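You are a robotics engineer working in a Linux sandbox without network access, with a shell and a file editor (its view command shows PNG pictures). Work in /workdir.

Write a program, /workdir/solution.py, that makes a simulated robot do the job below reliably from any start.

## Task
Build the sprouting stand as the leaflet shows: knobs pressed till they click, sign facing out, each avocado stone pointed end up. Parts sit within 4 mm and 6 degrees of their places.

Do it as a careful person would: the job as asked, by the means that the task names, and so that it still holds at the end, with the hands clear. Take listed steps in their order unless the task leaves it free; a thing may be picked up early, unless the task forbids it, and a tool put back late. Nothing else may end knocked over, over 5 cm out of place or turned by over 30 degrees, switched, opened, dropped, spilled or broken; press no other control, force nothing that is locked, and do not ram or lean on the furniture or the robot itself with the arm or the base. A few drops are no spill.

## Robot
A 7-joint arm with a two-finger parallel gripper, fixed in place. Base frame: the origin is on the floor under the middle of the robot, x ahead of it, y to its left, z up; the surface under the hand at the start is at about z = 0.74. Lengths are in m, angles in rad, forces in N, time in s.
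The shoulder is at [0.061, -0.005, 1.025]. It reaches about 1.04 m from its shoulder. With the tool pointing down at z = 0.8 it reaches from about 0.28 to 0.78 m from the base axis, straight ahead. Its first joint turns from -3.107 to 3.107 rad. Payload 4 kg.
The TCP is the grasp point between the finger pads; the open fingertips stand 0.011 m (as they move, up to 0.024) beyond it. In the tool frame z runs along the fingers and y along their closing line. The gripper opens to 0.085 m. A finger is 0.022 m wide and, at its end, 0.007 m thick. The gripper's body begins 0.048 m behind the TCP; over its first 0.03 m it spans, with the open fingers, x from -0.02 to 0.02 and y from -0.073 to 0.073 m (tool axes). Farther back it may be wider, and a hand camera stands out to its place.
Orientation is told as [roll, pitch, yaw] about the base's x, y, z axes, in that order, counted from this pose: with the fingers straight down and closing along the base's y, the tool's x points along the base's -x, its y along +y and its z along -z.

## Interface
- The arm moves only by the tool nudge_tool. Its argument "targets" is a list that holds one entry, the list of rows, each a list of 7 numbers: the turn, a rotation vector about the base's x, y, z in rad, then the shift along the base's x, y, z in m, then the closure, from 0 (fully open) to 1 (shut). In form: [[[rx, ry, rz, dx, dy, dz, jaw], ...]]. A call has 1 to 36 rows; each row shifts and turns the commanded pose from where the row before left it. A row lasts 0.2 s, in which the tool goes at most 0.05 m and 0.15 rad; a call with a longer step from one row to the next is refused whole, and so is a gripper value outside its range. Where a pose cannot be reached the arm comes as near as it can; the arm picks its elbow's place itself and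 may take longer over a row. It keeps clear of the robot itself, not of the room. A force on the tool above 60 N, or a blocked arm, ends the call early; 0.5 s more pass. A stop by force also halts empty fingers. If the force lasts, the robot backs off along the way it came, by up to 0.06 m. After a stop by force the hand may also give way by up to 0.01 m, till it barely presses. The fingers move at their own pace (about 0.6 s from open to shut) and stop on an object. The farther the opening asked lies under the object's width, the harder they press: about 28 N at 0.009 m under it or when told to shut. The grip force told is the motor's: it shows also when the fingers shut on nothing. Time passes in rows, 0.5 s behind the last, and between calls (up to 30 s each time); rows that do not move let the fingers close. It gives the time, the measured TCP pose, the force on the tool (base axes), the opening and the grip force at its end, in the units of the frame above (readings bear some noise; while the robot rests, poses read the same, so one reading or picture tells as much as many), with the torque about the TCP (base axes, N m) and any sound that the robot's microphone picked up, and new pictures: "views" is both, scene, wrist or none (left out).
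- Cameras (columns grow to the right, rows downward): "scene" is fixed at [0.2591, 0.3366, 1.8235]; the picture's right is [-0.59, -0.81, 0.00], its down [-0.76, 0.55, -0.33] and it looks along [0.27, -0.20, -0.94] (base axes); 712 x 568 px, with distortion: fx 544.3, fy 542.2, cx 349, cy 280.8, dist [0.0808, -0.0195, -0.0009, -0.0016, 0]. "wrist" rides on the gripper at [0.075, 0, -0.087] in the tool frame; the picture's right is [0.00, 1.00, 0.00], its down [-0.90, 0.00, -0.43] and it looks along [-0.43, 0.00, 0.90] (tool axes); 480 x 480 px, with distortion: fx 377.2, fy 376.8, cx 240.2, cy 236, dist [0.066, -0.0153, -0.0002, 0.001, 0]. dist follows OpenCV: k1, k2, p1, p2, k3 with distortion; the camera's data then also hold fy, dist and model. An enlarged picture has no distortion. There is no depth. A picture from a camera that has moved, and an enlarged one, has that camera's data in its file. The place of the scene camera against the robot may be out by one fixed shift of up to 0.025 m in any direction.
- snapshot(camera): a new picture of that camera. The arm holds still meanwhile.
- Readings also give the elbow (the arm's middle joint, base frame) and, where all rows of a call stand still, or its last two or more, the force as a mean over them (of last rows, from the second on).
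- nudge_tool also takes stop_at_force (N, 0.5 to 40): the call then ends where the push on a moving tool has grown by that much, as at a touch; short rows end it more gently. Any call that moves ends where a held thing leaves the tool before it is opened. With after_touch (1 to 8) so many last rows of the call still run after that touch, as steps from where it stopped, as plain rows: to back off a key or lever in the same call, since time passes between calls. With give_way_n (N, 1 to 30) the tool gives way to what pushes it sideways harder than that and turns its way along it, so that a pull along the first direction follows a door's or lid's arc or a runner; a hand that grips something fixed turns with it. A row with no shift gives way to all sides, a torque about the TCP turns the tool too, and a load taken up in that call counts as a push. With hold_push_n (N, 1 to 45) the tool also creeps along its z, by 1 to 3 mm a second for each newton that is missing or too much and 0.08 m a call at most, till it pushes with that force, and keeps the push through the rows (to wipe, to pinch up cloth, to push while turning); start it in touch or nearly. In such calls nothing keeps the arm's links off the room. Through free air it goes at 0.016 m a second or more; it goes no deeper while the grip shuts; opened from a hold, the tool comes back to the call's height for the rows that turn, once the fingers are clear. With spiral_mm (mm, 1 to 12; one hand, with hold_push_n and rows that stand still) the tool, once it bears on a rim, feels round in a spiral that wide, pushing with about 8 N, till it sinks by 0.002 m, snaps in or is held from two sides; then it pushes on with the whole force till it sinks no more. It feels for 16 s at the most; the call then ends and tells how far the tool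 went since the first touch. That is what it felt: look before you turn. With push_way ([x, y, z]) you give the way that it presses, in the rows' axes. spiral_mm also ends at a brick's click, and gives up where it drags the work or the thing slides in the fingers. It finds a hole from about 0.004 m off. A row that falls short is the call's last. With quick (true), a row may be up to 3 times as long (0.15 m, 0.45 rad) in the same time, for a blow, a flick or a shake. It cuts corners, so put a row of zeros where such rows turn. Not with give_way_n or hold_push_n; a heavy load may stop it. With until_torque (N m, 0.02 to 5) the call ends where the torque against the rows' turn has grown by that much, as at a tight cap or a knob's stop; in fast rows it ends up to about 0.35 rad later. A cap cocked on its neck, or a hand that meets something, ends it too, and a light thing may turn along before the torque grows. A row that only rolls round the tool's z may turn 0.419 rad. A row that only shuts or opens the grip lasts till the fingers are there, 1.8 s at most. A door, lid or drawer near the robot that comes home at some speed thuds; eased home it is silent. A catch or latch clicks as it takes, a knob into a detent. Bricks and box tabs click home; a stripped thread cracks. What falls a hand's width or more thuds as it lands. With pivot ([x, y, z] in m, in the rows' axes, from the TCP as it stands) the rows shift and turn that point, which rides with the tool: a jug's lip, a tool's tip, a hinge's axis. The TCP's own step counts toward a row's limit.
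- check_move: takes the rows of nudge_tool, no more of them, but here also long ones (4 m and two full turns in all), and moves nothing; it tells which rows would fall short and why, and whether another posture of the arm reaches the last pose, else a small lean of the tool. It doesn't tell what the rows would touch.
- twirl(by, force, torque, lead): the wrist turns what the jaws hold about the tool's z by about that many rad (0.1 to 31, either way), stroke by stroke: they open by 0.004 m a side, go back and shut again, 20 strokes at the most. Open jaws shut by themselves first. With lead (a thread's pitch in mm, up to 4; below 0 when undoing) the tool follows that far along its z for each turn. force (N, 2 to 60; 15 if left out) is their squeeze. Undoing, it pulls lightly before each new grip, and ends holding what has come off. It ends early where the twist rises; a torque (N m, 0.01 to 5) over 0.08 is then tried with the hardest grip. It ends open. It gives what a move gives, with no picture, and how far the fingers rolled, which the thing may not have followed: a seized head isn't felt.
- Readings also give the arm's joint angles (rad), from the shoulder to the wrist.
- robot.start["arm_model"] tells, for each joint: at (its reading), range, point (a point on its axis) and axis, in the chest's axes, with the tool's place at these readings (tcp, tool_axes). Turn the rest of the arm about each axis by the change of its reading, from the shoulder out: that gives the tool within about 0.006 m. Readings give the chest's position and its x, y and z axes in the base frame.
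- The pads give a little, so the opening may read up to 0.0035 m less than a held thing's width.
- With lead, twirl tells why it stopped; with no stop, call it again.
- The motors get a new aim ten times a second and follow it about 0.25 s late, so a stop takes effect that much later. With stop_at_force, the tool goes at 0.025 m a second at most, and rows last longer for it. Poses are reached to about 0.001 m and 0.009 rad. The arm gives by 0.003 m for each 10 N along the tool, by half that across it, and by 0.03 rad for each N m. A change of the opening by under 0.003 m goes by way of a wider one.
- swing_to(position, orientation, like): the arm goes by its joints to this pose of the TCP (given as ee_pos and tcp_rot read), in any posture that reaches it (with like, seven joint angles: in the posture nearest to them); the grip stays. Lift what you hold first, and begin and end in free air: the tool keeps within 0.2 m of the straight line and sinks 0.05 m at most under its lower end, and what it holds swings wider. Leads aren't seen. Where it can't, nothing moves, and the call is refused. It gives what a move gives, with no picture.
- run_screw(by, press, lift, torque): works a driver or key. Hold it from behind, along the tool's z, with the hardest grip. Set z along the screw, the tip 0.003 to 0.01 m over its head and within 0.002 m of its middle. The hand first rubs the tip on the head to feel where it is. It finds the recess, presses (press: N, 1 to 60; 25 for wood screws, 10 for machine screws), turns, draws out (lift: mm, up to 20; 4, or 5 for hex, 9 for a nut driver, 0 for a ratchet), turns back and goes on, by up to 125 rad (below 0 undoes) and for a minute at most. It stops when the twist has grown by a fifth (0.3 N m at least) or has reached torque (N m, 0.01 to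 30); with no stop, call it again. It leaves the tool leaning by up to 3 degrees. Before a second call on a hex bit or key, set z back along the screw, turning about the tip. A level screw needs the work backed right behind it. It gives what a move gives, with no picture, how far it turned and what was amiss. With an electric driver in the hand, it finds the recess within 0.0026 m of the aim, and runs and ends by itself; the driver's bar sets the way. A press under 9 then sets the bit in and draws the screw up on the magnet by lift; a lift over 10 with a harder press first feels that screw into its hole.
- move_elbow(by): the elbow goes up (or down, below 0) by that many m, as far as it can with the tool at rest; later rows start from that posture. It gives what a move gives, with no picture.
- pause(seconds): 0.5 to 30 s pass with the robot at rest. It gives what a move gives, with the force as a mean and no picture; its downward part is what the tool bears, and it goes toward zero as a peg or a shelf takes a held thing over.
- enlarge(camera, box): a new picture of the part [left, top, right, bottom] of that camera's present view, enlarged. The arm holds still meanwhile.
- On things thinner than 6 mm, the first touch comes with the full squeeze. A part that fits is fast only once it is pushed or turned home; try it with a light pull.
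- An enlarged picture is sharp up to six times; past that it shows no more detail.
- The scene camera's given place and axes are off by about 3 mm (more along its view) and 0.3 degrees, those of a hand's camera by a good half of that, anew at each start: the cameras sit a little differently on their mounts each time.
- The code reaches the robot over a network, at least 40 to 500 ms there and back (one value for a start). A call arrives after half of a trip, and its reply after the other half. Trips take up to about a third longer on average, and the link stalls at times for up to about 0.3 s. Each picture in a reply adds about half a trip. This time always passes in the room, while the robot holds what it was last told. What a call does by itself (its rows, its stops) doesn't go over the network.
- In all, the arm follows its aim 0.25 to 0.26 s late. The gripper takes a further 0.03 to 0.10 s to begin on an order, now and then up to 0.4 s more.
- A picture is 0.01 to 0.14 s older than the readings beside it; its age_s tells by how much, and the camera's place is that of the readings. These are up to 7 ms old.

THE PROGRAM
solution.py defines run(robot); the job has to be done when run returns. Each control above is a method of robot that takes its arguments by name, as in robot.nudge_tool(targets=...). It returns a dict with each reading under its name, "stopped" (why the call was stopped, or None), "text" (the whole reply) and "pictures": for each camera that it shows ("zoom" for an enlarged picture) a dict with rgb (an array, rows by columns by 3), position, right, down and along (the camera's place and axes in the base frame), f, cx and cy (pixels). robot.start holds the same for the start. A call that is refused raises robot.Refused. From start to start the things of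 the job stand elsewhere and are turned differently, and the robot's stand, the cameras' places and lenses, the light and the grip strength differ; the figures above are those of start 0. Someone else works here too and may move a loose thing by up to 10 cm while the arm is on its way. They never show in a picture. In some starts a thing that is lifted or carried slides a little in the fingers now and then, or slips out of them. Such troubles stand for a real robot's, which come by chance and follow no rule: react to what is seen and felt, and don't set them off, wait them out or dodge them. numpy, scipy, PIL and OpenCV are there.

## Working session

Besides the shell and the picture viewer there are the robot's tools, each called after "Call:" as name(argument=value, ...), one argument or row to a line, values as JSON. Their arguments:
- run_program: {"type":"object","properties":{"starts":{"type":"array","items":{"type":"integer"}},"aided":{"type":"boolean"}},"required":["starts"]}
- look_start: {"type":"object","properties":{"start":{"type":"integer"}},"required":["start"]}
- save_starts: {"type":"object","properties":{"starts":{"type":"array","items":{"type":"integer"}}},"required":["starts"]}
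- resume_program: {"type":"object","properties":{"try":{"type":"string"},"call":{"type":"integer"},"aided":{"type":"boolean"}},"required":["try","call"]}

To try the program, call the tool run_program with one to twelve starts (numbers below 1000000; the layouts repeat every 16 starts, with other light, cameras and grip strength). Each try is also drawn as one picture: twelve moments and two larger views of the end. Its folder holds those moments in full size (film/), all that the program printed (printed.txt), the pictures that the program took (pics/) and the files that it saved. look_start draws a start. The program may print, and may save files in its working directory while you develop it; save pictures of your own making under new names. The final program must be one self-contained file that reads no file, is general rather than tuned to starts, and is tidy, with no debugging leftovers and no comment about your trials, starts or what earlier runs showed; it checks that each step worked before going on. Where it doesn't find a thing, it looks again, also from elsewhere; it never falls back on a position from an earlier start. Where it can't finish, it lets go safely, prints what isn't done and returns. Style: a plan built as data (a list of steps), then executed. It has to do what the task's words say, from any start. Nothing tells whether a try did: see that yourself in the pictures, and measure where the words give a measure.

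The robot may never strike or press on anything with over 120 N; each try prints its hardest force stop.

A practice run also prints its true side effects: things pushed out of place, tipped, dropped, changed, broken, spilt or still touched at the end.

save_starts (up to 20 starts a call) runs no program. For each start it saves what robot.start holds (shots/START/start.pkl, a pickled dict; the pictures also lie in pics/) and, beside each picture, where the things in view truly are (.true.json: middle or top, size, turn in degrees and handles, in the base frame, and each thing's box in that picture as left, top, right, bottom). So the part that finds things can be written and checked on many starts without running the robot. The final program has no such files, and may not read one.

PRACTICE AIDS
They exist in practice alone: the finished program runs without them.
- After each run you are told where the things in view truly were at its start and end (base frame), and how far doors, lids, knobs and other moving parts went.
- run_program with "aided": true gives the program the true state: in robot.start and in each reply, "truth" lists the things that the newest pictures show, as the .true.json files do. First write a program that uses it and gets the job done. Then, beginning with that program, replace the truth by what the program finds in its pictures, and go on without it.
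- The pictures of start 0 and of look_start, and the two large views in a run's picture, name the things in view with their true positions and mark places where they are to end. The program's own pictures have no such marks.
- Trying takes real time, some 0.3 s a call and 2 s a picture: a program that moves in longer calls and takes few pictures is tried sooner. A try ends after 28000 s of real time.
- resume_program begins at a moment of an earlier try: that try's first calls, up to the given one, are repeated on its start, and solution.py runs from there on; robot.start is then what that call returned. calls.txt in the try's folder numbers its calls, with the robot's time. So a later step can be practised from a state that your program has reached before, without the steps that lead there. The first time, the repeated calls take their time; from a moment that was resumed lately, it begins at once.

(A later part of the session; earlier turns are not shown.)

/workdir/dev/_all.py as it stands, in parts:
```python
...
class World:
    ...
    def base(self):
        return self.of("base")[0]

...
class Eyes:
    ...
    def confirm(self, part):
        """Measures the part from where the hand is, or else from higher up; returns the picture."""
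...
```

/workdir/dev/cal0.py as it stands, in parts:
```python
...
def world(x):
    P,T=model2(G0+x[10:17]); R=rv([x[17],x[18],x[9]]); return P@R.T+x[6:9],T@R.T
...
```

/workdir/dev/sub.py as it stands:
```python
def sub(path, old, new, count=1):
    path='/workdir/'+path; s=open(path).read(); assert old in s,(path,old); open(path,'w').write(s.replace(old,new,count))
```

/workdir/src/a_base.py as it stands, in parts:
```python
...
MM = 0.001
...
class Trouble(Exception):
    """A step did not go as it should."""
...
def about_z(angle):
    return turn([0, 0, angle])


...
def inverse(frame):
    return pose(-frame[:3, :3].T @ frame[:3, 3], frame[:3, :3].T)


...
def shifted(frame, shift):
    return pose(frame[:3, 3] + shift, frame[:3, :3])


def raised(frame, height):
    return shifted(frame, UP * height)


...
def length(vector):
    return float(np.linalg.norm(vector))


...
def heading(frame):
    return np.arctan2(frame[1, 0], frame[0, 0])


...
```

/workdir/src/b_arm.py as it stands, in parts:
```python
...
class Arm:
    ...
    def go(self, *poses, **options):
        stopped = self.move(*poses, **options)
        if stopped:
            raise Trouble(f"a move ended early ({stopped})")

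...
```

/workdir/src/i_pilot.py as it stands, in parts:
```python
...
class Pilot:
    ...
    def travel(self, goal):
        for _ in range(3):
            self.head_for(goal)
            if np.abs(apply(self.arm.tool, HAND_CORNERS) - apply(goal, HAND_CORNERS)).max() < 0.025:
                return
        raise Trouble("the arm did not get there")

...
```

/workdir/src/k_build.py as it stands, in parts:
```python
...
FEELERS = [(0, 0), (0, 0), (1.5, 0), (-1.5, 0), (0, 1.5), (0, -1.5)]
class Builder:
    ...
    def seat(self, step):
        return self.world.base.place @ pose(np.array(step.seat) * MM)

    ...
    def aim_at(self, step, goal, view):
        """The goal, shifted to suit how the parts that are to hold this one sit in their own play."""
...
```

```bash
cd /workdir; ls; wc -l src/*.py; cat src/k_build.py
```

```text
__pycache__
dev
pics
runs
shots
solution.py
src
src_015
src_021
start0
tools_dump.py
   105 src/a_base.py
   171 src/b_arm.py
   155 src/c_shapes.py
   146 src/d_view.py
   165 src/e_fit.py
   154 src/f_find.py
   172 src/g_world.py
   235 src/h_grasp.py
    65 src/i_pilot.py
   318 src/j_eyes.py
   278 src/k_build.py
  1964 total


# ---------------------------------------------------------------- the job

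@dataclass(frozen=True)
class Step:
    """A part of this kind goes to the seat (mm in the base's frame), entry mm deep into or onto another."""
    name: str
    kind: str
    seat: tuple
    entry: float
    onto: str


ENDS, HOLES = {"left": -120, "right": 120}, {"middle": 0, "left": -72, "right": 72}
PLAN = [
    *(Step(f"{side} end board", "board", (x, 8, 12), 18, "base") for side, x in ENDS.items()),
    Step("sign", "sign", (0, -41.4, 12), 18, "base"),
    Step("deck", "deck", (0, 8, 82), 20, "board"),
    *(Step(f"{side} knob", "knob", (x, 8, 90), 12, "board") for side, x in ENDS.items()),
    *(Step(f"{side} beaker", "beaker", (x, 8, 30), 60, "deck") for side, x in HOLES.items()),
    *(Step(f"{side} collar", "collar", (x, 8, 114), 8, "beaker") for side, x in HOLES.items()),
    *(Step(f"{side} stone", "stone", (x, 8, 118), 14, "collar") for side, x in HOLES.items()),
]
MOST_OFF, MOST_TILT = 4 * MM, 6 * DEG
SELF_CENTRING = ("knob", "collar", "stone")
PUSHES = {"board": (6, 12), "sign": (6, 12), "deck": (6,), "knob": (6, 12, 20), "beaker": (6,), "collar": (6,), "stone": (3,)}
MOST_ATTEMPTS = 9
FEELERS = [(0, 0), (0, 0), (1.5, 0), (-1.5, 0), (0, 1.5), (0, -1.5)]


class Builder:
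    def __init__(self, robot):
        self.robot = robot
        self.arm, self.world = Arm(robot), World()
        self.pilot, self.planner = Pilot(self.arm, self.world), Planner(self.arm, self.world)
        self.eyes = Eyes(robot, self.arm, self.world, self.pilot)
        self.attempts = dict.fromkeys([*PLAN, None], 0)
        self.move = None

    def seat(self, step):
        return self.world.base.place @ pose(np.array(step.seat) * MM)

    def sits(self, part, step):
        """Whether the part is in this step's seat: well within the tolerances or, after several attempts, within them."""
        share = 0.83 if self.attempts[step] < 4 else 1
        seat = Part(step.kind, self.seat(step))
        twist = min(length(turn_of(place[:3, :3].T @ part.place[:3, :3])) for place in alike(step.kind, seat.place))
        return (length(part.middle - seat.middle) < (1.25 if step.kind in SELF_CENTRING else share) * MOST_OFF
                and (angle_between(part.axis, UP) if part.shape.round else twist) < share * MOST_TILT)

    def open_steps(self):
        return [step for step in PLAN if not any(part.step is step for part in self.world.parts)]

    def execute(self):
        """Works on the first open step till none is left and a last look agrees."""
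        self.eyes.get_bearings()
        in_doubt = False
        while True:
            step = next(iter(self.open_steps()), None)
            self.attempts[step] += 2 if self.eyes.at_a_loss else 1
            if self.attempts[step] > MOST_ATTEMPTS:
                raise Trouble("too many attempts")
            try:
                if in_doubt:
                    self.take_stock()
                    step, in_doubt = next(iter(self.open_steps()), None), False
                if step:
                    self.work_on(step)
                elif self.look_over_stand():
                    return
            except (Trouble, self.robot.Refused) as trouble:
                print(f"{step.name if step else 'last look'}: {trouble}")
                in_doubt = True

    def take_stock(self):
        """Frees the hand and finds all parts anew; a lost one may be in a seat, or part of the way in."""
        self.free_hand()
        self.eyes.survey([Part(step.kind, raised(self.seat(step), share * step.entry * MM))
                          for step in PLAN for share in (0, 0.5, 1)])

    def work_on(self, step):
        seat = Part(step.kind, self.seat(step))
        loose = [part for part in self.world.of(step.kind) if not part.step]
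        loose = [part for part in loose if overlap(part, seat)] or loose
        if self.eyes.missing(step.kind):
            raise Trouble(f"a {step.kind} is nowhere to be seen")
        part, clicks = loose[0], self.arm.clicks
        if not self.sits(part, step):
            self.move = self.planner.to_seat(loose, seat.place)
            part = self.move.part
            if part is None:
                self.world.parts = self.world.but(*loose)
                raise Trouble("found no way to take hold of it")
            if not self.pick_up(self.move):
                return
            clicks = self.arm.clicks
            if not overlap(Part(step.kind, self.move.goal), seat):
                return self.rest(part)
            self.insert(step, inverse(self.world.base.place) @ self.move.goal)
        if step.kind == "knob" and self.arm.clicks == clicks:
            self.press(part)
        self.inspect(part, step)

    def hover(self, tool, part):
        """The pose over this grasp of the part from which the camera has it in view and the fingers are clear of it."""
        tips = apply(tool, [0, 0, fingertip(self.arm.opening)])[2] - PAD_HALF_WIDTH * abs(tool[2, 0])
        return self.arm.within_reach(shifted(tool, way_out(tool) * max(part.top + 0.025 - tips, 0.05)))

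    def pick_up(self, move):
        """Grasps the part and lifts it; False if it turns out to have moved, so that the move needs planning anew."""
        arm, part = self.arm, move.part
        planned, spin = Part(part.kind, part.place), inverse(part.place) @ move.start
        arm.jaw = 1 - move.grip.opening(SPARE_BEFORE) / FULL_OPENING
        self.pilot.travel(self.hover(move.start @ move.hold, part))
        self.eyes.confirm(part)
        if np.abs(part.hull - planned.hull).max() > 8 * MM:
            return False
        move.start = part.place @ spin
        grasp = move.start @ move.hold
        over = self.hover(grasp, part)
        near = shifted(over, -0.018 * way_out(grasp))
        arm.go(near, step=0.02, rest=1)
        arm.trim(near, 0.7 * MM)
        self.world.parts.remove(part)
        if not self.close_on(grasp, move.grip):
            self.planner.failed_grasps.append(grasp)
            arm.set_opening(move.grip.opening(SPARE_BEFORE))
            arm.go(over, step=0.02)
            raise Trouble(f"the fingers did not get hold of the {part.kind}")
        arm.holding = arm.opening
        self.pilot.load = Part(part.kind, shifted(inverse(move.hold), apply(inverse(arm.tool), grasp[:3, 3]) * [1, 0, 1]))
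        arm.go(raised(grasp, 0.025), step=0.012)
        return True

    def close_on(self, grasp, grip):
        """Feels its way down to the grasp and squeezes; returns whether the fingers hold something of the grip's width."""
        arm = self.arm
        if not arm.move(grasp, step=0.005, stop_at_force=5):
            arm.trim(grasp, 0.8 * MM)
        elif length(arm.tool[:3, 3] - grasp[:3, 3]) > 3 * MM:
            return False
        else:
            arm.go(shifted(arm.tool, 0.7 * MM * way_out(grasp)))
        arm.set_opening(grip.opening(SQUEEZE))
        return max(grip.width - 5, 1.5) < arm.opening / MM < grip.width + 3

    def aim_at(self, step, goal, view):
        """The goal, shifted to suit how the parts that are to hold this one sit in their own play."""
        shifts, held = [], Part(step.kind, view.tool @ self.pilot.load.place)
        for part in self.world.of(step.onto):
            if part.step and length((part.middle - goal[:3, 3])[:2]) < max(part.shape.size[0], held.shape.size[0]) / 2:
                part.place = fit(part, [view], freedom((1, 1, 0), (0, 0, 0.3)), [*self.world.but(part), held],
                                 (3, 2, 1.5)).place
                shifts.append((part.place - self.seat(part.step))[:3, 3] * [1, 1, 0])
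        return shifted(goal, np.mean(shifts, axis=0)) if shifts else goal

    def insert(self, step, goal_on_base):
        """Takes the load to its seat, lowers it till it bears there, and lets go."""
        arm, load, entry = self.arm, self.pilot.load, step.entry * MM
        self.pilot.travel(raised(self.world.base.place @ goal_on_base @ inverse(load.place), entry + 0.02))
        for feeler in FEELERS:
            if abs(arm.opening - arm.holding) > 2.2 * MM:
                raise Trouble("it has worked loose in the fingers")
            view = self.eyes.confirm(self.world.base)
            put = self.aim_at(step, self.world.base.place @ goal_on_base, view) @ inverse(load.place)
            put = shifted(put, about_z(heading(put)) @ [*feeler, 0] * MM)
            over, ready, clicks = raised(put, entry + 0.02), raised(put, entry + 0.004), arm.clicks
            if length((over - arm.aim)[:3, 3]) > 0.02:
                self.pilot.travel(over)
                continue
            arm.go(ready, step=0.005, rest=1, stop_at_force=6)
            arm.trim(ready)
            for push in PUSHES[step.kind]:
                arm.move(raised(put, -0.012), step=0.0005 * min(push, 6), stop_at_force=push)
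                short = arm.tool[2, 3] - put[2, 3]
                if arm.clicks > clicks if step.kind == "knob" else short < 2.5 * MM:
                    break
                if short > entry - 1.5 * MM and push > 6:
                    break
            if short < (3 * MM if step.kind == "deck" else 0.55 * entry):
                return self.let_go(raised(arm.tool @ load.place, -short))
            arm.go(over, step=0.015, rest=2)
        raise Trouble("it does not go in")

    def set_down(self, goal):
        """Puts the load on the table, or back where it came from."""
        arm, load = self.arm, self.pilot.load
        self.pilot.travel(raised(goal @ inverse(load.place), 0.035))
        self.eyes.measure_load(self.eyes.snap())
        put = goal @ inverse(load.place)
        arm.go(raised(put, 0.025), step=0.012, rest=1)
        arm.trim(raised(put, 0.025))
        arm.move(raised(put, -0.006), step=0.0025, stop_at_force=3)
        self.let_go(raised(arm.tool @ load.place, put[2, 3] - arm.tool[2, 3]))

    def rest(self, part):
        """Sets the load down on its way to the seat; a round part is looked for again, as it may roll."""
        self.set_down(self.move.goal)
        if part.shape.round:
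            self.world.parts.remove(part)
            self.eyes.examine(part, plain=False)

    def let_go(self, place):
        arm, move = self.arm, self.move
        move.part.place = place
        self.world.parts.append(move.part)
        arm.holding = self.pilot.load = None
        arm.set_opening(move.grip.opening(SPARE_AFTER))
        arm.go(self.hover(arm.tool, move.part), step=0.02, rest=2)

    def press(self, knob):
        """Presses on the knob with the shut fingers till it clicks or goes no further."""
        arm, clicks = self.arm, self.arm.clicks
        tips = apply(knob.place, [0, 0, knob.shape.size[2]])
        tools = [pose(tips - fingertip(0) * axes[:, 2], axes) for axes in
                 (tool_axes(yaw * DEG, lean * DEG) for yaw in range(0, 360, 15) for lean in (-20, -10, 0, 10, 20))]
        tool = min(tools, key=lambda tool: self.planner.awkwardness(tool) + self.planner.crowding(tool, 0, knob))
        self.pilot.travel(raised(tool, 0.03))
        arm.set_opening(0)
        for push in (12, 25):
            arm.move(raised(tool, -0.015), step=0.003, stop_at_force=push)
            if arm.clicks > clicks:
                break
        arm.go(raised(tool, 0.05), step=0.02)
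        arm.set_opening(0.05, rest=2)

    def inspect(self, part, step):
        """Measures a part that should be seated, and counts its step as done if it is."""
        eyes, others = self.eyes, self.world.but(part)
        views = (eyes.measure_axis(part) if part.kind == "stone" else
                 list(eyes.look_around(part, 2, (45, 55), 0.24)) if part.kind == "sign" else []) or [eyes.snap()]
        motions = freedom((2, 2, 2), (0, 0, 0)) if part.kind == "stone" else freedom((2, 2, 1), (0.5, 0.5, 1))
        fits = [fit(part, views, motions, others)]
        if support(fits[0], views, others) < 0.7 * SURE[part.kind]:
            to_seat = Part(step.kind, self.seat(step)).middle - part.middle
            fits += [fit(Part(part.kind, shifted(part.place, to_seat + np.array([x, y, 0]) * MM)), views, motions, others)
                     for x, y in FEELERS[1:]]
        part.place = max(fits, key=lambda fitted: support(fitted, views, others)).place
        if support(part, views, others) < 0.5 * SURE[part.kind]:
            self.world.parts.remove(part)
            raise Trouble(f"the {part.kind} is not in its seat")
        if part.kind == "sign":
            eyes.read_sign(part, views)
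        part.step = step if self.sits(part, step) else None

    def look_over_stand(self):
        """A last look at what lies on top; returns whether all is in its place."""
        views = list(self.eyes.look_around(self.world.of("deck")[0], 3, (45, 55), 0.3))
        self.eyes.review(views)
        for stone in self.world.of("stone"):
            if not self.sits(fit(stone, views, freedom((2, 2, 2), (8, 8, 0)), self.world.but(stone)), stone.step):
                self.inspect(stone, stone.step)
        return not self.open_steps()

    def free_hand(self):
        """Puts back what the hand still holds, and rises clear of everything."""
        arm = self.arm
        if arm.holding:
            self.set_down(self.move.start)
        self.pilot.load = None
        arm.aim = arm.tool.copy()
        arm.move(arm.within_reach(raised(arm.tool, np.clip(self.world.table + 0.25 - arm.tool[2, 3], 0.005, 0.15))), step=0.025)
        arm.set_opening(FULL_OPENING)


def run(robot):
    builder = Builder(robot)
    try:
        builder.execute()
    except (Trouble, robot.Refused) as trouble:
        print(f"Giving up: {trouble}")
    try:
        builder.free_hand()
    except (Trouble, robot.Refused) as trouble:
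        print(f"Could not clear the hand: {trouble}")
    undone = [step.name for step in builder.open_steps()]
    print("Not done: " + ", ".join(undone) if undone else "The stand is built.")
```

```bash
cd /workdir; cat src/j_eyes.py
```

```text
# ---------------------------------------------------------------- looking

KIT = {"base": 1, "deck": 1, "rack": 1, "sign": 1, "board": 2, "collar": 3, "stone": 3, "knob": 2, "beaker": 3}
SURE = {"base": 0.38, "deck": 0.38, "rack": 0.4, "sign": 0.3, "board": 0.37, "collar": 0.3, "stone": 0.33,
        "knob": 0.38, "beaker": 0.27}
ROUNDS = [  # rings of (the TCP's distance from the shoulder's axis, twist of the hand, bearings)
    [(0.347, 0, (-30, -5, 20, 45, 70)), (0.657, 0, (66, 50, 34, 18, 2, -14))],
    [(0.61, 50, (-22, -4, 14, 32, 50)), (0.47, -50, (78, 56, 34, 12, -10))],
]
SURVEY_LEVEL = 1.076
RACK_SLOTS = [("sign", -50.1, -90), ("board", 1.7, 0), ("board", 51.7, 0)]


def turned_over(place):
    """The four ways in which the sign can fill this place."""
    middle = SHAPES["sign"].middle
    flips = [np.diag(signs) for signs in ((1.0, 1, 1), (-1.0, -1, 1), (1.0, -1, -1), (-1.0, 1, -1))]
    return [place @ pose(middle - flip @ middle, flip) for flip in flips]


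def lettering(sign, views, others):
    """How much chalk the pictures show where this sign has its word: 1 plenty, -1 none, 0 not in sight."""
    band = apply(sign.place, np.mgrid[-30:31:1.0, -2.1:-2, 40:48:1.0].reshape(3, -1).T * MM)
    board = apply(sign.place, np.mgrid[-36:37:4.0, -2.1:-2, 20:56:4.0].reshape(3, -1).T * MM)
    total = weight = 0.0
    for view in views:
        facing = unit(sign.middle - view.eye[:3, 3]) @ sign.place[:3, 1]
        seen = [points[unhidden(points, view, others)] for points in (band, board)]
        if facing > 0.25 and min(len(seen[0]) / len(band), len(seen[1]) / len(board)) > 0.3:
            chalk, ground = (view.logs()[view.cells(view.project(points))][:, 2] for points in seen)
            total += facing * np.clip((chalk.mean() - np.percentile(ground, 20) - 0.25) / 0.15, -1, 1)
            weight += facing
    return total / (weight + 0.1)


def right_way_round(part, views, others):
    """A round part, or the same turned end for end. A beaker's ends differ only by the rings of its foot."""
    def evidence(way):
        if part.kind != "beaker":
            return support(way, views, others)
        return max(support(Part("beaker's foot", shifted(way.place, way.axis * shift * MM)), views, others)
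                   for shift in np.arange(-4, 4.5, 0.5))

    return max(part, fit(part.moved(np.r_[0, 0, 0, np.pi * part.place[:3, 0]]), views, LOOSE, others), key=evidence)


class Eyes:
    """Keeps the world up to date with what the wrist camera shows."""

    def __init__(self, robot, arm, world, pilot):
        self.robot, self.arm, self.world, self.pilot = robot, arm, world, pilot
        self.camera = Camera()
        self.first_views, self.first_places, self.open_ground = [], None, None
        self.mirages = []
        self.at_a_loss = True

    def snap(self):
        return View(self.camera, self.robot.snapshot(camera="wrist")["pictures"]["wrist"], self.arm.tool, self.arm.opening)

    def close_up(self, part, view):
        """An enlarged picture of the part, from where this view was taken."""
        pixels = view.project(part.hull)
        middle, half = (pixels.min(axis=0) + pixels.max(axis=0)) / 2, 0.6 * np.ptp(pixels, axis=0).max()
        box = np.clip([*(middle - half), *(middle + half)], 0, len(view.free))
        picture = self.robot.enlarge(camera="wrist", box=box.round().astype(int).tolist())["pictures"]["zoom"]
        return View(self.camera, picture, view.tool, self.arm.opening)

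    def look_over_table(self, rings):
        arm, views = self.arm, []
        poses = [pose([arm.shoulder[0], 0, SURVEY_LEVEL] + about_z(bearing * DEG) @ [radius, 0, 0],
                      tool_axes((180 + bearing + twist) * DEG, 34 * DEG))
                 for radius, twist, bearings in rings for bearing in bearings]
        arm.jaw = 0.0
        if self.world.gaps is not None:
            self.pilot.travel(poses[0])
        for tool in poses:
            if arm.swing(tool):
                break
        for tool in poses:
            arm.glide(*arm.route(arm.aim, tool))
            views.append(self.snap())
        return views

    def look_around(self, part, count, slants=(30, 45), distance=0.27):
        """Yields pictures of the part from well-spread directions."""
        def likeness(a, b):
            return 2.5 * (a[2] @ b[2]) ** 2 + a[2] @ b[2] + 3 * np.exp(-(angle_between(a[1][:3, 2], b[1][:3, 2]) / 0.5) ** 2)

        options, body, skyline = [], self.pilot.body(), self.pilot.skyline()
        for yaw, slant, side in product(range(0, 360, 15), slants, (-1, 1)):
            axes = tool_axes(yaw * DEG, (17 + side * slant) * DEG)
            sight = axes @ self.camera.mount[:3, :3] @ unit([0, -0.15, 1])
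            for away in distance + np.array([0, 0.07, 0.14]):
                tool = pose(part.middle - away * sight - axes @ self.camera.mount[:3, 3], axes)
                if np.isfinite(self.arm.strain(tool)) and self.world.headroom(tool, body, skyline) > 0:
                    seen = in_sight(apply(part.place, part.shape.inside), tool @ self.camera.mount, self.world.but(part))
                    facing = sight @ part.place[:3, 1] if part.kind == "sign" else 0
                    cost = self.arm.strain(tool) + 8 * away - 3 * seen.mean() - 2 * facing
                    options.append((cost, tool, unit(sight[:2])))
                    break
        taken = []
        for _ in range(count if options else 0):
            taken.append(min(options, key=lambda option: option[0] + sum(likeness(option, old) for old in taken)
                             + 0.02 * len(self.arm.sweep(self.arm.aim, option[1]))))
            self.pilot.travel(taken[-1][1])
            yield self.snap()

    def measure_axis(self, stone):
        """Finds the stone's axis where the planes cross that enlarged pictures show it in; returns the plain pictures."""
        others, views, planes = self.world.but(stone), [], 0.02 * np.eye(3)
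        for view in self.look_around(stone, 2, (55, 65), 0.22):
            sight = unit(stone.middle - view.eye[:3, 3])
            side = unit(np.cross(sight, stone.axis))
            motions = freedom((2, 2, 2), (4, 0, 10), np.c_[side, np.cross(sight, side), sight])
            fitted = fit(stone, [view], motions, others, (8, 5, 3, 2, 1.5))
            fitted = fit(fitted, [self.close_up(fitted, view)], motions, others, (8, 6, 4, 3, 2))
            normal = np.cross(sight, fitted.axis)
            planes += np.outer(normal, normal)
            views.append(view)
        stone.place = stone.moved(np.r_[0, 0, 0, turn_of(aligning(stone.axis, np.linalg.solve(planes, stone.axis)))]).place
        return views

    def get_bearings(self):
        """Finds the base, calibrates the camera on it, and finds the other parts as they are laid out."""
        world = self.world
        for count in (1, 1, 2, 2):
            views = [view for rings in ROUNDS[:count] for view in self.look_over_table(rings)]
            self.camera.balance(views)
            world.area = table_area(views, world.table)
            world.parts = [base for _, base in search("base", views, world, [], 0, world.around())[:1]]
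            world.map_clutter(views)
            close = list(self.look_around(world.base, 5, (10, 30), 0.2)) if world.parts else []
            if close and self.calibrate_on_base(views, close):
                self.find_all(views + close, world.around(), True, [])
                self.first_views = [view.shed() for view in views]
                self.first_places = world.heights(world.parts) > 0
                self.open_ground = cv2.erode(world.clutter, disc(0.01)) < 0.03
                return
        raise Trouble("did not find the base")

    def calibrate_on_base(self, views, close):
        """Returns whether the base, the one way round or the other, fits the survey and each close picture."""
        trials = []
        for place in alike("base", self.world.base.place):
            self.camera.mount = NOMINAL_MOUNT
            base = calibrate(self.camera, Part("base", place), views + close)
            shares = [support(base, group, unseen=0.3) for group in (views, *([view] for view in close))]
            trials.append((np.mean(shares), min(shares), base, self.camera.mount))
        _, least, base, mount = max(trials, key=lambda trial: trial[0])
        good = least > 0.55 * SURE["base"]
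        self.camera.mount = mount if good else NOMINAL_MOUNT
        if good:
            self.world.parts, self.world.table = [base], base.place[2, 3]
        return good

    def survey(self, hints):
        """Checks the known parts, and finds the others where the table has changed or else anywhere."""
        world, views = self.world, self.look_over_table(ROUNDS[0])
        self.review(views)
        likely = world.changed(views, self.first_views) & self.open_ground | self.first_places
        self.find_all(views, world.around() if self.at_a_loss else likely, False, hints)

    def find_all(self, views, where, as_laid_out, hints):
        """Finds the missing parts, if need be from more sides, and maps the clutter. Hints are parts that may be there."""
        self.mirages = []
        for rings in (None, *ROUNDS[1:]):
            views = views + (self.look_over_table(rings) if rings else [])
            self.world.map_clutter(views)
            for kind in KIT:
                self.find(kind, views, where, as_laid_out, hints)
            self.at_a_loss = any(self.missing(kind) for kind in KIT if kind != "rack")
            if not self.at_a_loss:
                break
        self.world.map_clutter(views)

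    def review(self, views):
        """Forgets the parts that are no longer where they were."""
        world = self.world
        self.relocate(world.base, views)
        for part in world.but(world.base):
            others = world.but(part)
            if part.step:
                there = part.kind not in ("collar", "stone") or colour_match(part, views, others) > 0.25
            else:
                part.place = fit(part, views, ON_TABLE, others).place
                there = support(part, views, others, unseen=1) > 0.75 * SURE[part.kind]
            if not there:
                world.parts.remove(part)

    def in_rack(self):
        """The parts that the rack's slots may hold."""
        return [Part(kind, rack.place @ pose(np.array([x, 0, 5]) * MM, about_z(yaw * DEG)))
                for rack in self.world.of("rack") for kind, x, yaw in RACK_SLOTS]

    def missing(self, kind):
        return KIT[kind] - len(self.world.of(kind))

    def find(self, kind, views, where, as_laid_out, hints):
        """Adds the missing parts of this kind; doubtful ones only after a closer look."""
        world, found = self.world, []
        for hint in (*hints, *self.in_rack()) if self.missing(kind) else ():
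            if hint.kind == kind:
                hint = fit(hint, views, ON_TABLE if as_laid_out else LOOSE, world.parts)
                found.append((support(hint, views, world.parts) + 0.03, hint))
        for tier in range(1 if kind == "rack" else 3):
            if not self.missing(kind):
                return
            found += search(kind, views, world, world.parts, tier, where)
            plain, looks = as_laid_out and tier == 0, KIT[kind] + 2
            for share, part in sorted(found, key=lambda result: -result[0]):
                if not (self.missing(kind) and looks) or share < (0.5 if plain or tier == 2 else 1.1) * SURE[kind]:
                    break
                if any(overlap(part, other) for other in world.parts + [m for s, m in self.mirages if share < s + 0.08]):
                    continue
                if kind == "rack" or plain and kind not in ("sign", "deck") and share > SURE[kind]:
                    world.parts.append(part)
                elif not self.examine(part, plain):
                    self.mirages.append((share, part))
                    looks -= 1

    def examine(self, guess, plain):
        """Looks closely at a guess and adds the part that is there; returns whether there is one."""
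        world, kind = self.world, guess.kind
        views = list(self.look_around(guess, 2 if plain else 3))
        fitted = fit(guess, views, ON_TABLE if plain and kind != "deck" else LOOSE, world.parts)
        found = [(max(belief(fitted, views, world.parts), support(fitted, views, world.parts) - 0.04), fitted)]
        for tier in range(0 if plain and found[0][0] > SURE[kind] else 3):
            found += [(share - 0.02 * tier, part) for share, part in
                      search(kind, views, world, world.parts, tier, world.around(guess.middle, 0.035))]
        share, part = max(found, key=lambda result: result[0])
        if part.shape.round and not plain:
            part = right_way_round(part, views, world.parts)
        if share > SURE[kind]:
            world.parts.append(part)
            if kind == "sign":
                self.read_sign(part, views)
        return share > SURE[kind]

    def read_sign(self, sign, views):
        """Turns the sign's frame to where the pictures show its lettering; returns how clearly they do."""
        others = self.world.but(sign)
        readings = [(lettering(Part("sign", place), views, others), place) for place in turned_over(sign.place)]
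        reading, sign.place = max(readings, key=lambda option: option[0] + 0.1 * option[1][2, 2])
        return reading

    def relocate(self, part, views, held=()):
        """Fits a loose part, or the base with all that is seated on it; returns whether the pictures bear it out."""
        world, kind = self.world, part.kind
        riders = world.seated if kind == "base" else []
        motions = freedom((5, 5, 2), (2, 2, 4)) if kind == "deck" else UPRIGHT if kind == "stone" else ON_TABLE
        if any(load.kind == "deck" for load in held):  # it hides all that shows how far the base has slid lengthwise
            motions = freedom((0.2, 6, 0), (0, 0, 5), part.place[:3, :3])
        others = [*world.but(part, *riders), *held]

        def weigh(guess, reaches=(8, 5, 3, 2, 1.5)):
            fitted = fit(guess, views, motions, others, reaches, carried(riders, part, guess))
            hue = 1 if kind == "base" else min(1, 0.6 + colour_match(fitted, views, others))
            return hue * support(fitted, views, others, riders=carried(riders, part, fitted)), fitted

        share, best = weigh(part)
        upright = part.axis[2] > 0.9
        if share < SURE[kind]:
            shifts = np.array([(0, 0, 0), (2, 0, 0), (-2, 0, 0), (0, 2, 0), (0, -2, 0)])
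            if part.shape.round and not upright:
                rolled = np.outer(range(-36, 37, 6), unit(np.cross(part.axis, UP)))
                shifts = (shifts + rolled[:, None]).reshape(-1, 3)
            rivals = [weigh(Part(kind, shifted(part.place, shift * MM)), (4, 3, 2, 1.5)) for shift in shifts]
            share, best = max((share, best), *rivals, key=lambda result: result[0])
        if share < SURE[kind] and upright and (kind != "base" or len(views) > 1):
            for _, guess in search(kind, views, world, others, 0, world.around(part.middle, 0.13))[:2]:
                ways = [guess.place @ pose(rotation=about_z(yaw)) for yaw in (0, np.pi)]
                rival = weigh(Part(kind, max(ways, key=lambda place: place[:3, 0] @ part.place[:3, 0])))
                if rival[0] > max(share + 0.1, 0.8 * SURE[kind]):
                    share, best = rival
        if share > 0.7 * SURE[kind]:
            for rider, moved in zip(riders, carried(riders, part, best)):
                rider.place = moved.place
            part.place = best.place
        return share > 0.7 * SURE[kind]

    def confirm(self, part):
        """Measures the part from where the hand is, or else from higher up; returns the picture."""
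        for rise in (0, 0.08, 0.1):
            if rise:
                self.arm.go(self.arm.within_reach(raised(self.arm.aim, rise)), rest=2)
            view = self.snap()
            if self.relocate(part, [view], self.measure_load(view)):
                return view
        raise Trouble(f"the {part.kind} is not where it was")

    def measure_load(self, view):
        """Finds how the load lies between the pads; returns it, if there is one, as a part in the room."""
        load = self.pilot.load
        if load is None:
            return []
        before, closing, up = Part(load.kind, view.tool @ load.place), view.tool[:3, 1], way_out(view.tool)
        axes = np.c_[np.cross(closing, up), closing, up]
        roll, twist = {"board": (0, 1.0), "sign": (0, 0.7), "deck": (1.5, 0.2)}.get(load.kind, (0, 0))
        firm = freedom((0.5, 0.3, 0.7), (roll, 0.2, twist), axes)
        fits = [fit(before, [view], firm, (), (4, 3, 2))]

        def merit(part):
            return support(part, [view]) + 0.08 * (part is fits[0])

        for way, slides in ((axes[:, 0], (0,)), (up, (-4, 0, 4)), (view.tool[:3, 2], (-12, -8, -4, 4, 8, 12))):
            fits += [fit(Part(load.kind, shifted(before.place, way * slide * MM)), [view],
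                         np.c_[firm, np.r_[way * 3 * MM, 0, 0, 0]], (), (8, 5, 3, 2)) for slide in slides]
        doubtful = max(map(merit, fits)) < SURE[load.kind] + 0.08
        pads = pose([0, 0, fingertip(self.arm.opening) - 0.008])
        for pitch in (-4, 0, 4) if load.kind == "deck" else range(-15, 16, 5) if doubtful else ():
            pivoted = view.tool @ pads @ pose(rotation=about_y(pitch * DEG)) @ inverse(pads) @ load.place
            fits.append(fit(Part(load.kind, pivoted), [view], freedom((1, 0.3, 3), (roll, 2, twist), axes), (), (10, 6, 4, 2.5)))
        held = max(fits, key=merit)
        held = held if merit(held) > 0.85 * SURE[load.kind] else before
        load.place = inverse(view.tool) @ held.place
        return [held]
```

```bash
cd /workdir; cat > dev/ed.py <<'EOF'
from sub import sub
sub('src/k_build.py', '''    def insert(self, step, goal_on_base):
        """Takes the load to its seat, lowers it till it bears there, and lets go."""
        arm, load, entry = self.arm, self.pilot.load, step.entry * MM
        self.pilot.travel(raised(self.world.base.place @ goal_on_base @ inverse(load.place), entry + 0.02))
        for feeler in FEELERS:
            if abs(arm.opening - arm.holding) > 2.2 * MM:
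                raise Trouble("it has worked loose in the fingers")
            view = self.eyes.confirm(self.world.base)
            put = self.aim_at(step, self.world.base.place @ goal_on_base, view) @ inverse(load.place)
            put = shifted(put, about_z(heading(put)) @ [*feeler, 0] * MM)
            over, ready, clicks = raised(put, entry + 0.02), raised(put, entry + 0.004), arm.clicks
            if length((over - arm.aim)[:3, 3]) > 0.02:
                self.pilot.travel(over)
                continue
            arm.go(ready''', '''    def line_up(self, step, goal_on_base):
        """Measures the stand and the load, and follows the stand if need be; returns the tool's pose at the seat."""
        for _ in range(2):
            if abs(self.arm.opening - self.arm.holding) > 2.2 * MM:
                raise Trouble("it has worked loose in the fingers")
            view = self.eyes.confirm(self.world.base)
            put = self.aim_at(step, self.world.base.place @ goal_on_base, view) @ inverse(self.pilot.load.place)
            over = raised(put, step.entry * MM + 0.02)
            if length((over - self.arm.aim)[:3, 3]) < 0.02:
                break
            self.pilot.travel(over)
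        return put

    def insert(self, step, goal_on_base):
        """Takes the load to its seat, lowers it till it bears there, and lets go."""
        arm, load, entry = self.arm, self.pilot.load, step.entry * MM
        self.pilot.travel(raised(self.world.base.place @ goal_on_base @ inverse(load.place), entry + 0.02))
        for feeler in FEELERS:
            put = self.line_up(step, goal_on_base)
            put = shifted(put, about_z(heading(put)) @ [*feeler, 0] * MM)
            over, ready, clicks = raised(put, entry + 0.02), raised(put, entry + 0.004), arm.clicks
            arm.go(ready''')
EOF
cd dev; cat sub.py; cat mk.sh; cd ..; PYTHONPATH=dev python dev/ed.py; cat src/a_base.py src/b_arm.py src/i_pilot.py
```

```text
def sub(path, old, new, count=1):
    path='/workdir/'+path; s=open(path).read(); assert old in s,(path,old); open(path,'w').write(s.replace(old,new,count))
#!/bin/bash
cd /workdir
if [ "$1" = final ]; then cat src/*.py > solution.py; else cat src/*.py dev/trace.py "$@" dev/spy.py > solution.py; fi
python -m py_compile solution.py && wc -l solution.py
"""Builds the sprouting stand of the leaflet: end boards, sign, deck, knobs, beakers, collars, stones.

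Poses are 4 x 4 matrices in the robot's base frame, lengths in m. A part's own frame has its origin in
the middle of its underside and z pointing up as the part sits in the finished stand.
"""
from dataclasses import dataclass, replace
from functools import cached_property, lru_cache, reduce
from itertools import product

import cv2
import numpy as np
from scipy import ndimage
from scipy.linalg import block_diag
from scipy.spatial import KDTree
from scipy.spatial.transform import Rotation

MM = 0.001
DEG = np.pi / 180
UP = np.array([0.0, 0.0, 1.0])
FINGERS_DOWN = np.diag([-1.0, 1.0, -1.0])


class Trouble(Exception):
    """A step did not go as it should."""


class Dropped(Trouble):
    """The held part has left the fingers."""


# ---------------------------------------------------------------- poses

def turn(vector):
    return cv2.Rodrigues(np.asarray(vector, float))[0]


def turn_of(matrix):
    return Rotation.from_matrix(matrix[:3, :3]).as_rotvec()


def about_z(angle):
    return turn([0, 0, angle])


def about_y(angle):
    return turn([0, angle, 0])


def pose(position=(0, 0, 0), rotation=None):
    result = np.eye(4)
    result[:3, 3] = position
    if rotation is not None:
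        result[:3, :3] = rotation
    return result


def inverse(frame):
    return pose(-frame[:3, :3].T @ frame[:3, 3], frame[:3, :3].T)


def apply(frame, points):
    return np.asarray(points) @ frame[:3, :3].T + frame[:3, 3]


def shifted(frame, shift):
    return pose(frame[:3, 3] + shift, frame[:3, :3])


def raised(frame, height):
    return shifted(frame, UP * height)


def unit(vectors):
    vectors = np.asarray(vectors, float)
    return vectors / np.maximum(np.linalg.norm(vectors, axis=-1, keepdims=True), 1e-12)


def length(vector):
    return float(np.linalg.norm(vector))


def wrap(angle):
    return (angle + np.pi) % (2 * np.pi) - np.pi


def heading(frame):
    return np.arctan2(frame[1, 0], frame[0, 0])


def angle_between(a, b):
    return float(np.arccos(np.clip(unit(a) @ unit(b), -1, 1)))


def aligning(a, b):
    """The smallest rotation that takes direction a to direction b."""
    axis = np.cross(a, b)
    if length(axis) < 1e-9:
        return np.eye(3) if np.dot(a, b) > 0 else turn(np.pi * unit(np.cross(a, [0.6, 0.8, 0.1])))
    return turn(unit(axis) * angle_between(a, b))


def tool_axes(yaw, lean=0.0):
    """Fingers down, leaning about their closing line (above 0: camera on the upper side)."""
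    return about_z(yaw) @ about_y(lean) @ FINGERS_DOWN


# ---------------------------------------------------------------- arm

FULL_OPENING = 0.0852
PAD_HALF_WIDTH = 0.011
OUT_OF_REACH = "out of reach"


def fingertip(opening):
    """How far the fingertips stand beyond the TCP at this opening."""
    return 0.011 + 0.93 * (np.sqrt(0.0572 ** 2 - (opening / 2 - 0.005) ** 2) - 0.0431)


class Arm:
    """Motion, readings and the elbow-up kinematics that the planning relies on."""

    def __init__(self, robot):
        self.robot = robot
        model = robot.start["arm_model"]
        joints = np.array(model["point"])
        self.shoulder = joints[1] + robot.start["chest position"]
        self.upper_arm = length(joints[3] - joints[1])
        self.forearm = length(joints[5] - joints[3])
        self.hand_length = length(np.array(model["tcp"]) - joints[5])
        self.jaw = 0.0
        self.holding = None  # the opening at which the fingers took hold of something
        self.clicks = 0
        self.read(robot.start)
        self.aim = self.tool.copy()

    def read(self, reply):
        self.reply = reply
        self.tool = pose(reply["ee_pos"], Rotation.from_euler("xyz", reply["tcp_rot"]).as_matrix() @ FINGERS_DOWN)
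        self.opening = reply["grip_width"]
        self.clicks += any(sound in str(reply.get("heard")) for sound in ("snap", "click"))
        return reply

    def wrist(self, tools):
        return tools[..., :3, 3] - self.hand_length * tools[..., :3, 2]

    def posture(self, tools):
        """The seven joint angles for a pose, or an array of poses, with the elbow straight up; NaN out of reach."""
        reach = self.wrist(tools) - self.shoulder
        a, b, d = self.upper_arm, self.forearm, np.linalg.norm(reach, axis=-1)
        bend = (d * d - a * a - b * b) / (2 * a * b)
        q1, q4 = np.arctan2(reach[..., 1], reach[..., 0]), np.arccos(np.where(np.abs(bend) < 1, bend, np.nan))
        q2 = np.arccos(reach[..., 2] / d) - np.arctan2(b * np.sin(q4), a + b * np.cos(q4))
        c1, s1, c, s = np.cos(q1), np.sin(q1), np.cos(q2 + q4), np.sin(q2 + q4)
        forearm = np.array([[c1 * c, s1 * c, -s], [-s1, c1, 0 * s], [c1 * s, s1 * s, c]])
        m = np.einsum("ij...,...jk->ik...", forearm, tools[..., :3, :3])
        return np.array([q1, q2, 0 * q1, q4, -np.arctan2(m[1, 2], m[0, 2]),
                         np.arccos(np.clip(m[2, 2], -1, 1)), np.arctan2(m[2, 1], m[2, 0])])

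    def strain(self, tools):
        """0 for an easy pose, growing toward the joints' ends and the straight wrist, infinite beyond."""
        q = self.posture(tools)
        room = np.array([(q[3] - 0.25) / 0.3, (2.47 - q[3]) / 0.25, (q[5] - 0.2) / 0.4, (1.99 - q[5]) / 0.2,
                         (1.9 - abs(q[4])) / 0.8, (2.85 - abs(q[6])) / 0.8])
        return np.where((room >= 0).all(axis=0), np.sum(np.clip(1 - room, 0, 1) ** 2, axis=0), np.inf)

    def within_reach(self, tool):
        """This pose, drawn toward the robot if the arm is too short for it."""
        reach = self.wrist(tool) - self.shoulder
        most = np.sqrt(max((self.upper_arm + self.forearm - 0.005) ** 2 - reach[2] ** 2, 0))
        return shifted(tool, -unit(reach * [1, 1, 0]) * max(length(reach[:2]) - most, 0))

    def rows_through(self, poses, step):
        rows, last = [], self.aim
        for goal in poses:
            shift, spin = goal[:3, 3] - last[:3, 3], turn_of(goal[:3, :3] @ last[:3, :3].T)
            count = max(1, int(np.ceil(max(length(shift) / step, length(spin) / min(0.14, 4 * step)))))
            rows += [[*(spin / count).tolist(), *(shift / count).tolist(), self.jaw]] * count
            last = goal
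        return rows

    def rest_rows(self, count):
        return [[0.0] * 6 + [self.jaw]] * count

    def send(self, rows, **options):
        """One call; returns why it ended early, or None."""
        reply = self.read(self.robot.nudge_tool(targets=[rows], **options))
        stopped = reply["stopped"] or (OUT_OF_REACH if OUT_OF_REACH in reply["text"] else None)
        if stopped:
            self.aim = self.tool.copy()
        if self.holding and self.opening < max(self.holding - 7 * MM, self.holding / 2):
            self.holding = None
            raise Dropped("the part left the fingers")
        return stopped

    def move(self, *poses, step=0.04, rest=0, **options):
        """Straight moves through the poses; returns why they ended early, or None."""
        rows = self.rows_through(poses, step) + self.rest_rows(rest)
        self.aim = poses[-1].copy()
        for first in range(0, len(rows), 36):
            stopped = self.send(rows[first:first + 36], **options)
            if stopped:
                return stopped
        return None

    def go(self, *poses, **options):
        stopped = self.move(*poses, **options)
        if stopped:
            raise Trouble(f"a move ended early ({stopped})")

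    def glide(self, *poses, step=0.048):
        """Goes through free air, as nearly through the poses as the arm can, and keeps the elbow up."""
        for stretch in np.array_split(poses, 1 + len(poses) // 16):
            stopped = self.move(*stretch, step=step, rest=2)
            if stopped not in (None, OUT_OF_REACH):
                raise Trouble(f"a move ended early ({stopped})")
            q1, q2 = self.posture(self.tool)[:2]
            elbow = self.shoulder + self.upper_arm * np.r_[np.cos(q1) * np.sin(q2), np.sin(q1) * np.sin(q2), np.cos(q2)]
            if length(elbow - self.reply["elbow"]) > 0.1:
                self.read(self.robot.move_elbow(by=0.3))

    def trim(self, goal, tolerance=0.5 * MM):
        """Works off the landing error that the readings show."""
        for _ in range(4):
            miss, twist = goal[:3, 3] - self.tool[:3, 3], turn_of(goal[:3, :3] @ self.tool[:3, :3].T)
            if length(miss * [1, 1, 0.5]) < tolerance and length(twist) < 0.007:
                break
            self.send([[*(twist * (length(twist) > 0.007)).tolist(), *(0.8 * miss).tolist(), self.jaw]]
                      + self.rest_rows(2))
        self.aim = goal.copy()

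    def set_opening(self, opening, rest=1):
        self.jaw = float(np.clip(1 - opening / FULL_OPENING, 0, 1))
        return self.send(self.rest_rows(1 + rest))

    def swing(self, goal):
        """Goes to the goal by the joints, into the elbow-up posture; returns whether the arm found a way."""
        angles = Rotation.from_matrix(goal[:3, :3] @ FINGERS_DOWN).as_euler("xyz")
        try:
            self.read(self.robot.swing_to(position=goal[:3, 3].tolist(), orientation=angles.tolist(),
                                          like=self.posture(goal).tolist()))
        except self.robot.Refused:
            return False
        self.aim = self.tool.copy()
        return True

    def route(self, start, end):
        """The sweep from start to end, held more upright on the way if the wrist would else be too straight or bent."""
        def risk(path):
            q = self.posture(np.array(path))
            return np.sum((q[5] < 0.5) | (q[5] > 1.99) | (abs(q[4]) > 1.5))

        return min((self.sweep(start, end, upright) for upright in (0, 0.5, 1)), key=risk)

    def sweep(self, start, end, upright=0.0):
        """Poses from start to end: the wrist goes round the shoulder, and the last joint stays in its range."""
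        ends = [self.wrist(tool) - self.shoulder for tool in (start, end)]
        radii = [np.hypot(w[0], w[1]) for w in ends]
        bearings = [np.arctan2(w[1], w[0]) for w in ends]
        leans = [turn_of(aligning(-UP, tool[:3, 2])) for tool in (start, end)]
        yaws = [b + wrap(heading(turn(-lean) @ tool[:3, :3]) - b)
                for b, lean, tool in zip(bearings, leans, (start, end))]
        leans = [about_z(-yaw) @ lean for yaw, lean in zip(yaws, leans)]
        count = 1 + int(max(length(end[:3, 3] - start[:3, 3]) / 0.035, abs(yaws[1] - yaws[0]) / 0.12,
                            length(leans[1] - leans[0]) / 0.1))
        poses = []
        for share in np.arange(1, count + 1) / count:
            def mix(pair):
                return pair[0] + share * (pair[1] - pair[0])
            lean = mix(leans) * (1 - upright * min(1, 4 * share, 4 - 4 * share))
            axes = about_z(mix(yaws)) @ turn(lean) @ np.diag([1.0, -1.0, -1.0])
            wrist = self.shoulder + [mix(radii) * np.cos(mix(bearings)), mix(radii) * np.sin(mix(bearings)), 0]
            position = wrist + self.hand_length * axes[:, 2]
            position[2] = mix([start[2, 3], end[2, 3]])
            poses.append(pose(position, axes))
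        return poses



# ---------------------------------------------------------------- getting about

HAND_MARGIN, LOAD_MARGIN = 0.035, 0.02
DETOURS = [(0, 0), *product((-0.06, -0.1, -0.15, -0.2), (0, 0.025, -0.025))]


class Pilot:
    """Takes the hand and its load, a part whose place is in the tool's frame, over all that is on the table."""

    def __init__(self, arm, world):
        self.arm, self.world = arm, world
        self.load = None

    def body(self):
        points = [hand_points(round(self.arm.opening, 3))[::3], HAND_CORNERS]
        if self.load:
            points += [self.load.hull, apply(self.load.place, self.load.shape.skin)]
        return np.vstack(points)

    def skyline(self):
        return self.world.skyline(LOAD_MARGIN if self.load else HAND_MARGIN)

    def travel(self, goal):
        for _ in range(3):
            self.head_for(goal)
            if np.abs(apply(self.arm.tool, HAND_CORNERS) - apply(goal, HAND_CORNERS)).max() < 0.025:
                return
        raise Trouble("the arm did not get there")

    def head_for(self, goal):
        """Goes toward the goal as far as the arm follows."""
        arm, path, step = self.arm, self.course(goal), 0.035 if self.load else 0.048
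        if path[0][2, 3] > arm.aim[2, 3] + 0.005:
            arm.glide(path[0], step=step)
        if path[-1][2, 3] > goal[2, 3] + 0.005:
            arm.glide(*path[1:], step=step)
            arm.glide(goal, step=0.025)
        else:
            arm.glide(*path[1:-1], goal, step=step)

    def course(self, goal):
        """Poses from over here to over the goal. A load is drawn back and taken round tall things, if it can be."""
        arm, world, body = self.arm, self.world, self.body()
        for tallest in (0.1, 0.15, 0.2) if self.load else ():
            skyline = world.skyline(LOAD_MARGIN, tallest)
            for via in (shifted(arm.aim, [*detour, 0]) for detour in DETOURS):
                path = self.clearing([arm.aim, *arm.route(arm.aim, via)[:-1], via, *arm.route(via, goal)], skyline)
                gaps = np.array([world.gap(apply(tool, body)) for tool in path])
                gone = np.array([length((tool - arm.aim)[:2, 3]) for tool in path])
                if (gaps > np.minimum(0.9 * LOAD_MARGIN, gaps[0] + 0.2 * gone - CELL)).all() and arm.strain(via) < np.inf:
                    return path
        return self.clearing([arm.aim, *arm.route(arm.aim, goal)], self.skyline())

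    def clearing(self, path, skyline):
        """The path, raised where it has to be to clear the skyline. A load is carried low."""
        levels, body = np.array([tool[2, 3] for tool in path]), self.body()
        needs = levels - [self.world.headroom(tool, body, skyline) for tool in path]
        least = np.r_[levels[0], np.full(len(path) - 2, levels.min()), levels[-1]] if self.load else levels
        least = np.maximum(least, ndimage.maximum_filter1d(needs, 3))
        least = np.minimum(np.maximum.accumulate(least), np.maximum.accumulate(least[::-1])[::-1])
        order = np.arange(len(path))
        heights = (least - 0.035 * np.abs(order[:, None] - order)).max(axis=1)
        return [self.arm.within_reach(raised(tool, rise)) for tool, rise in zip(path, heights - levels)]
```

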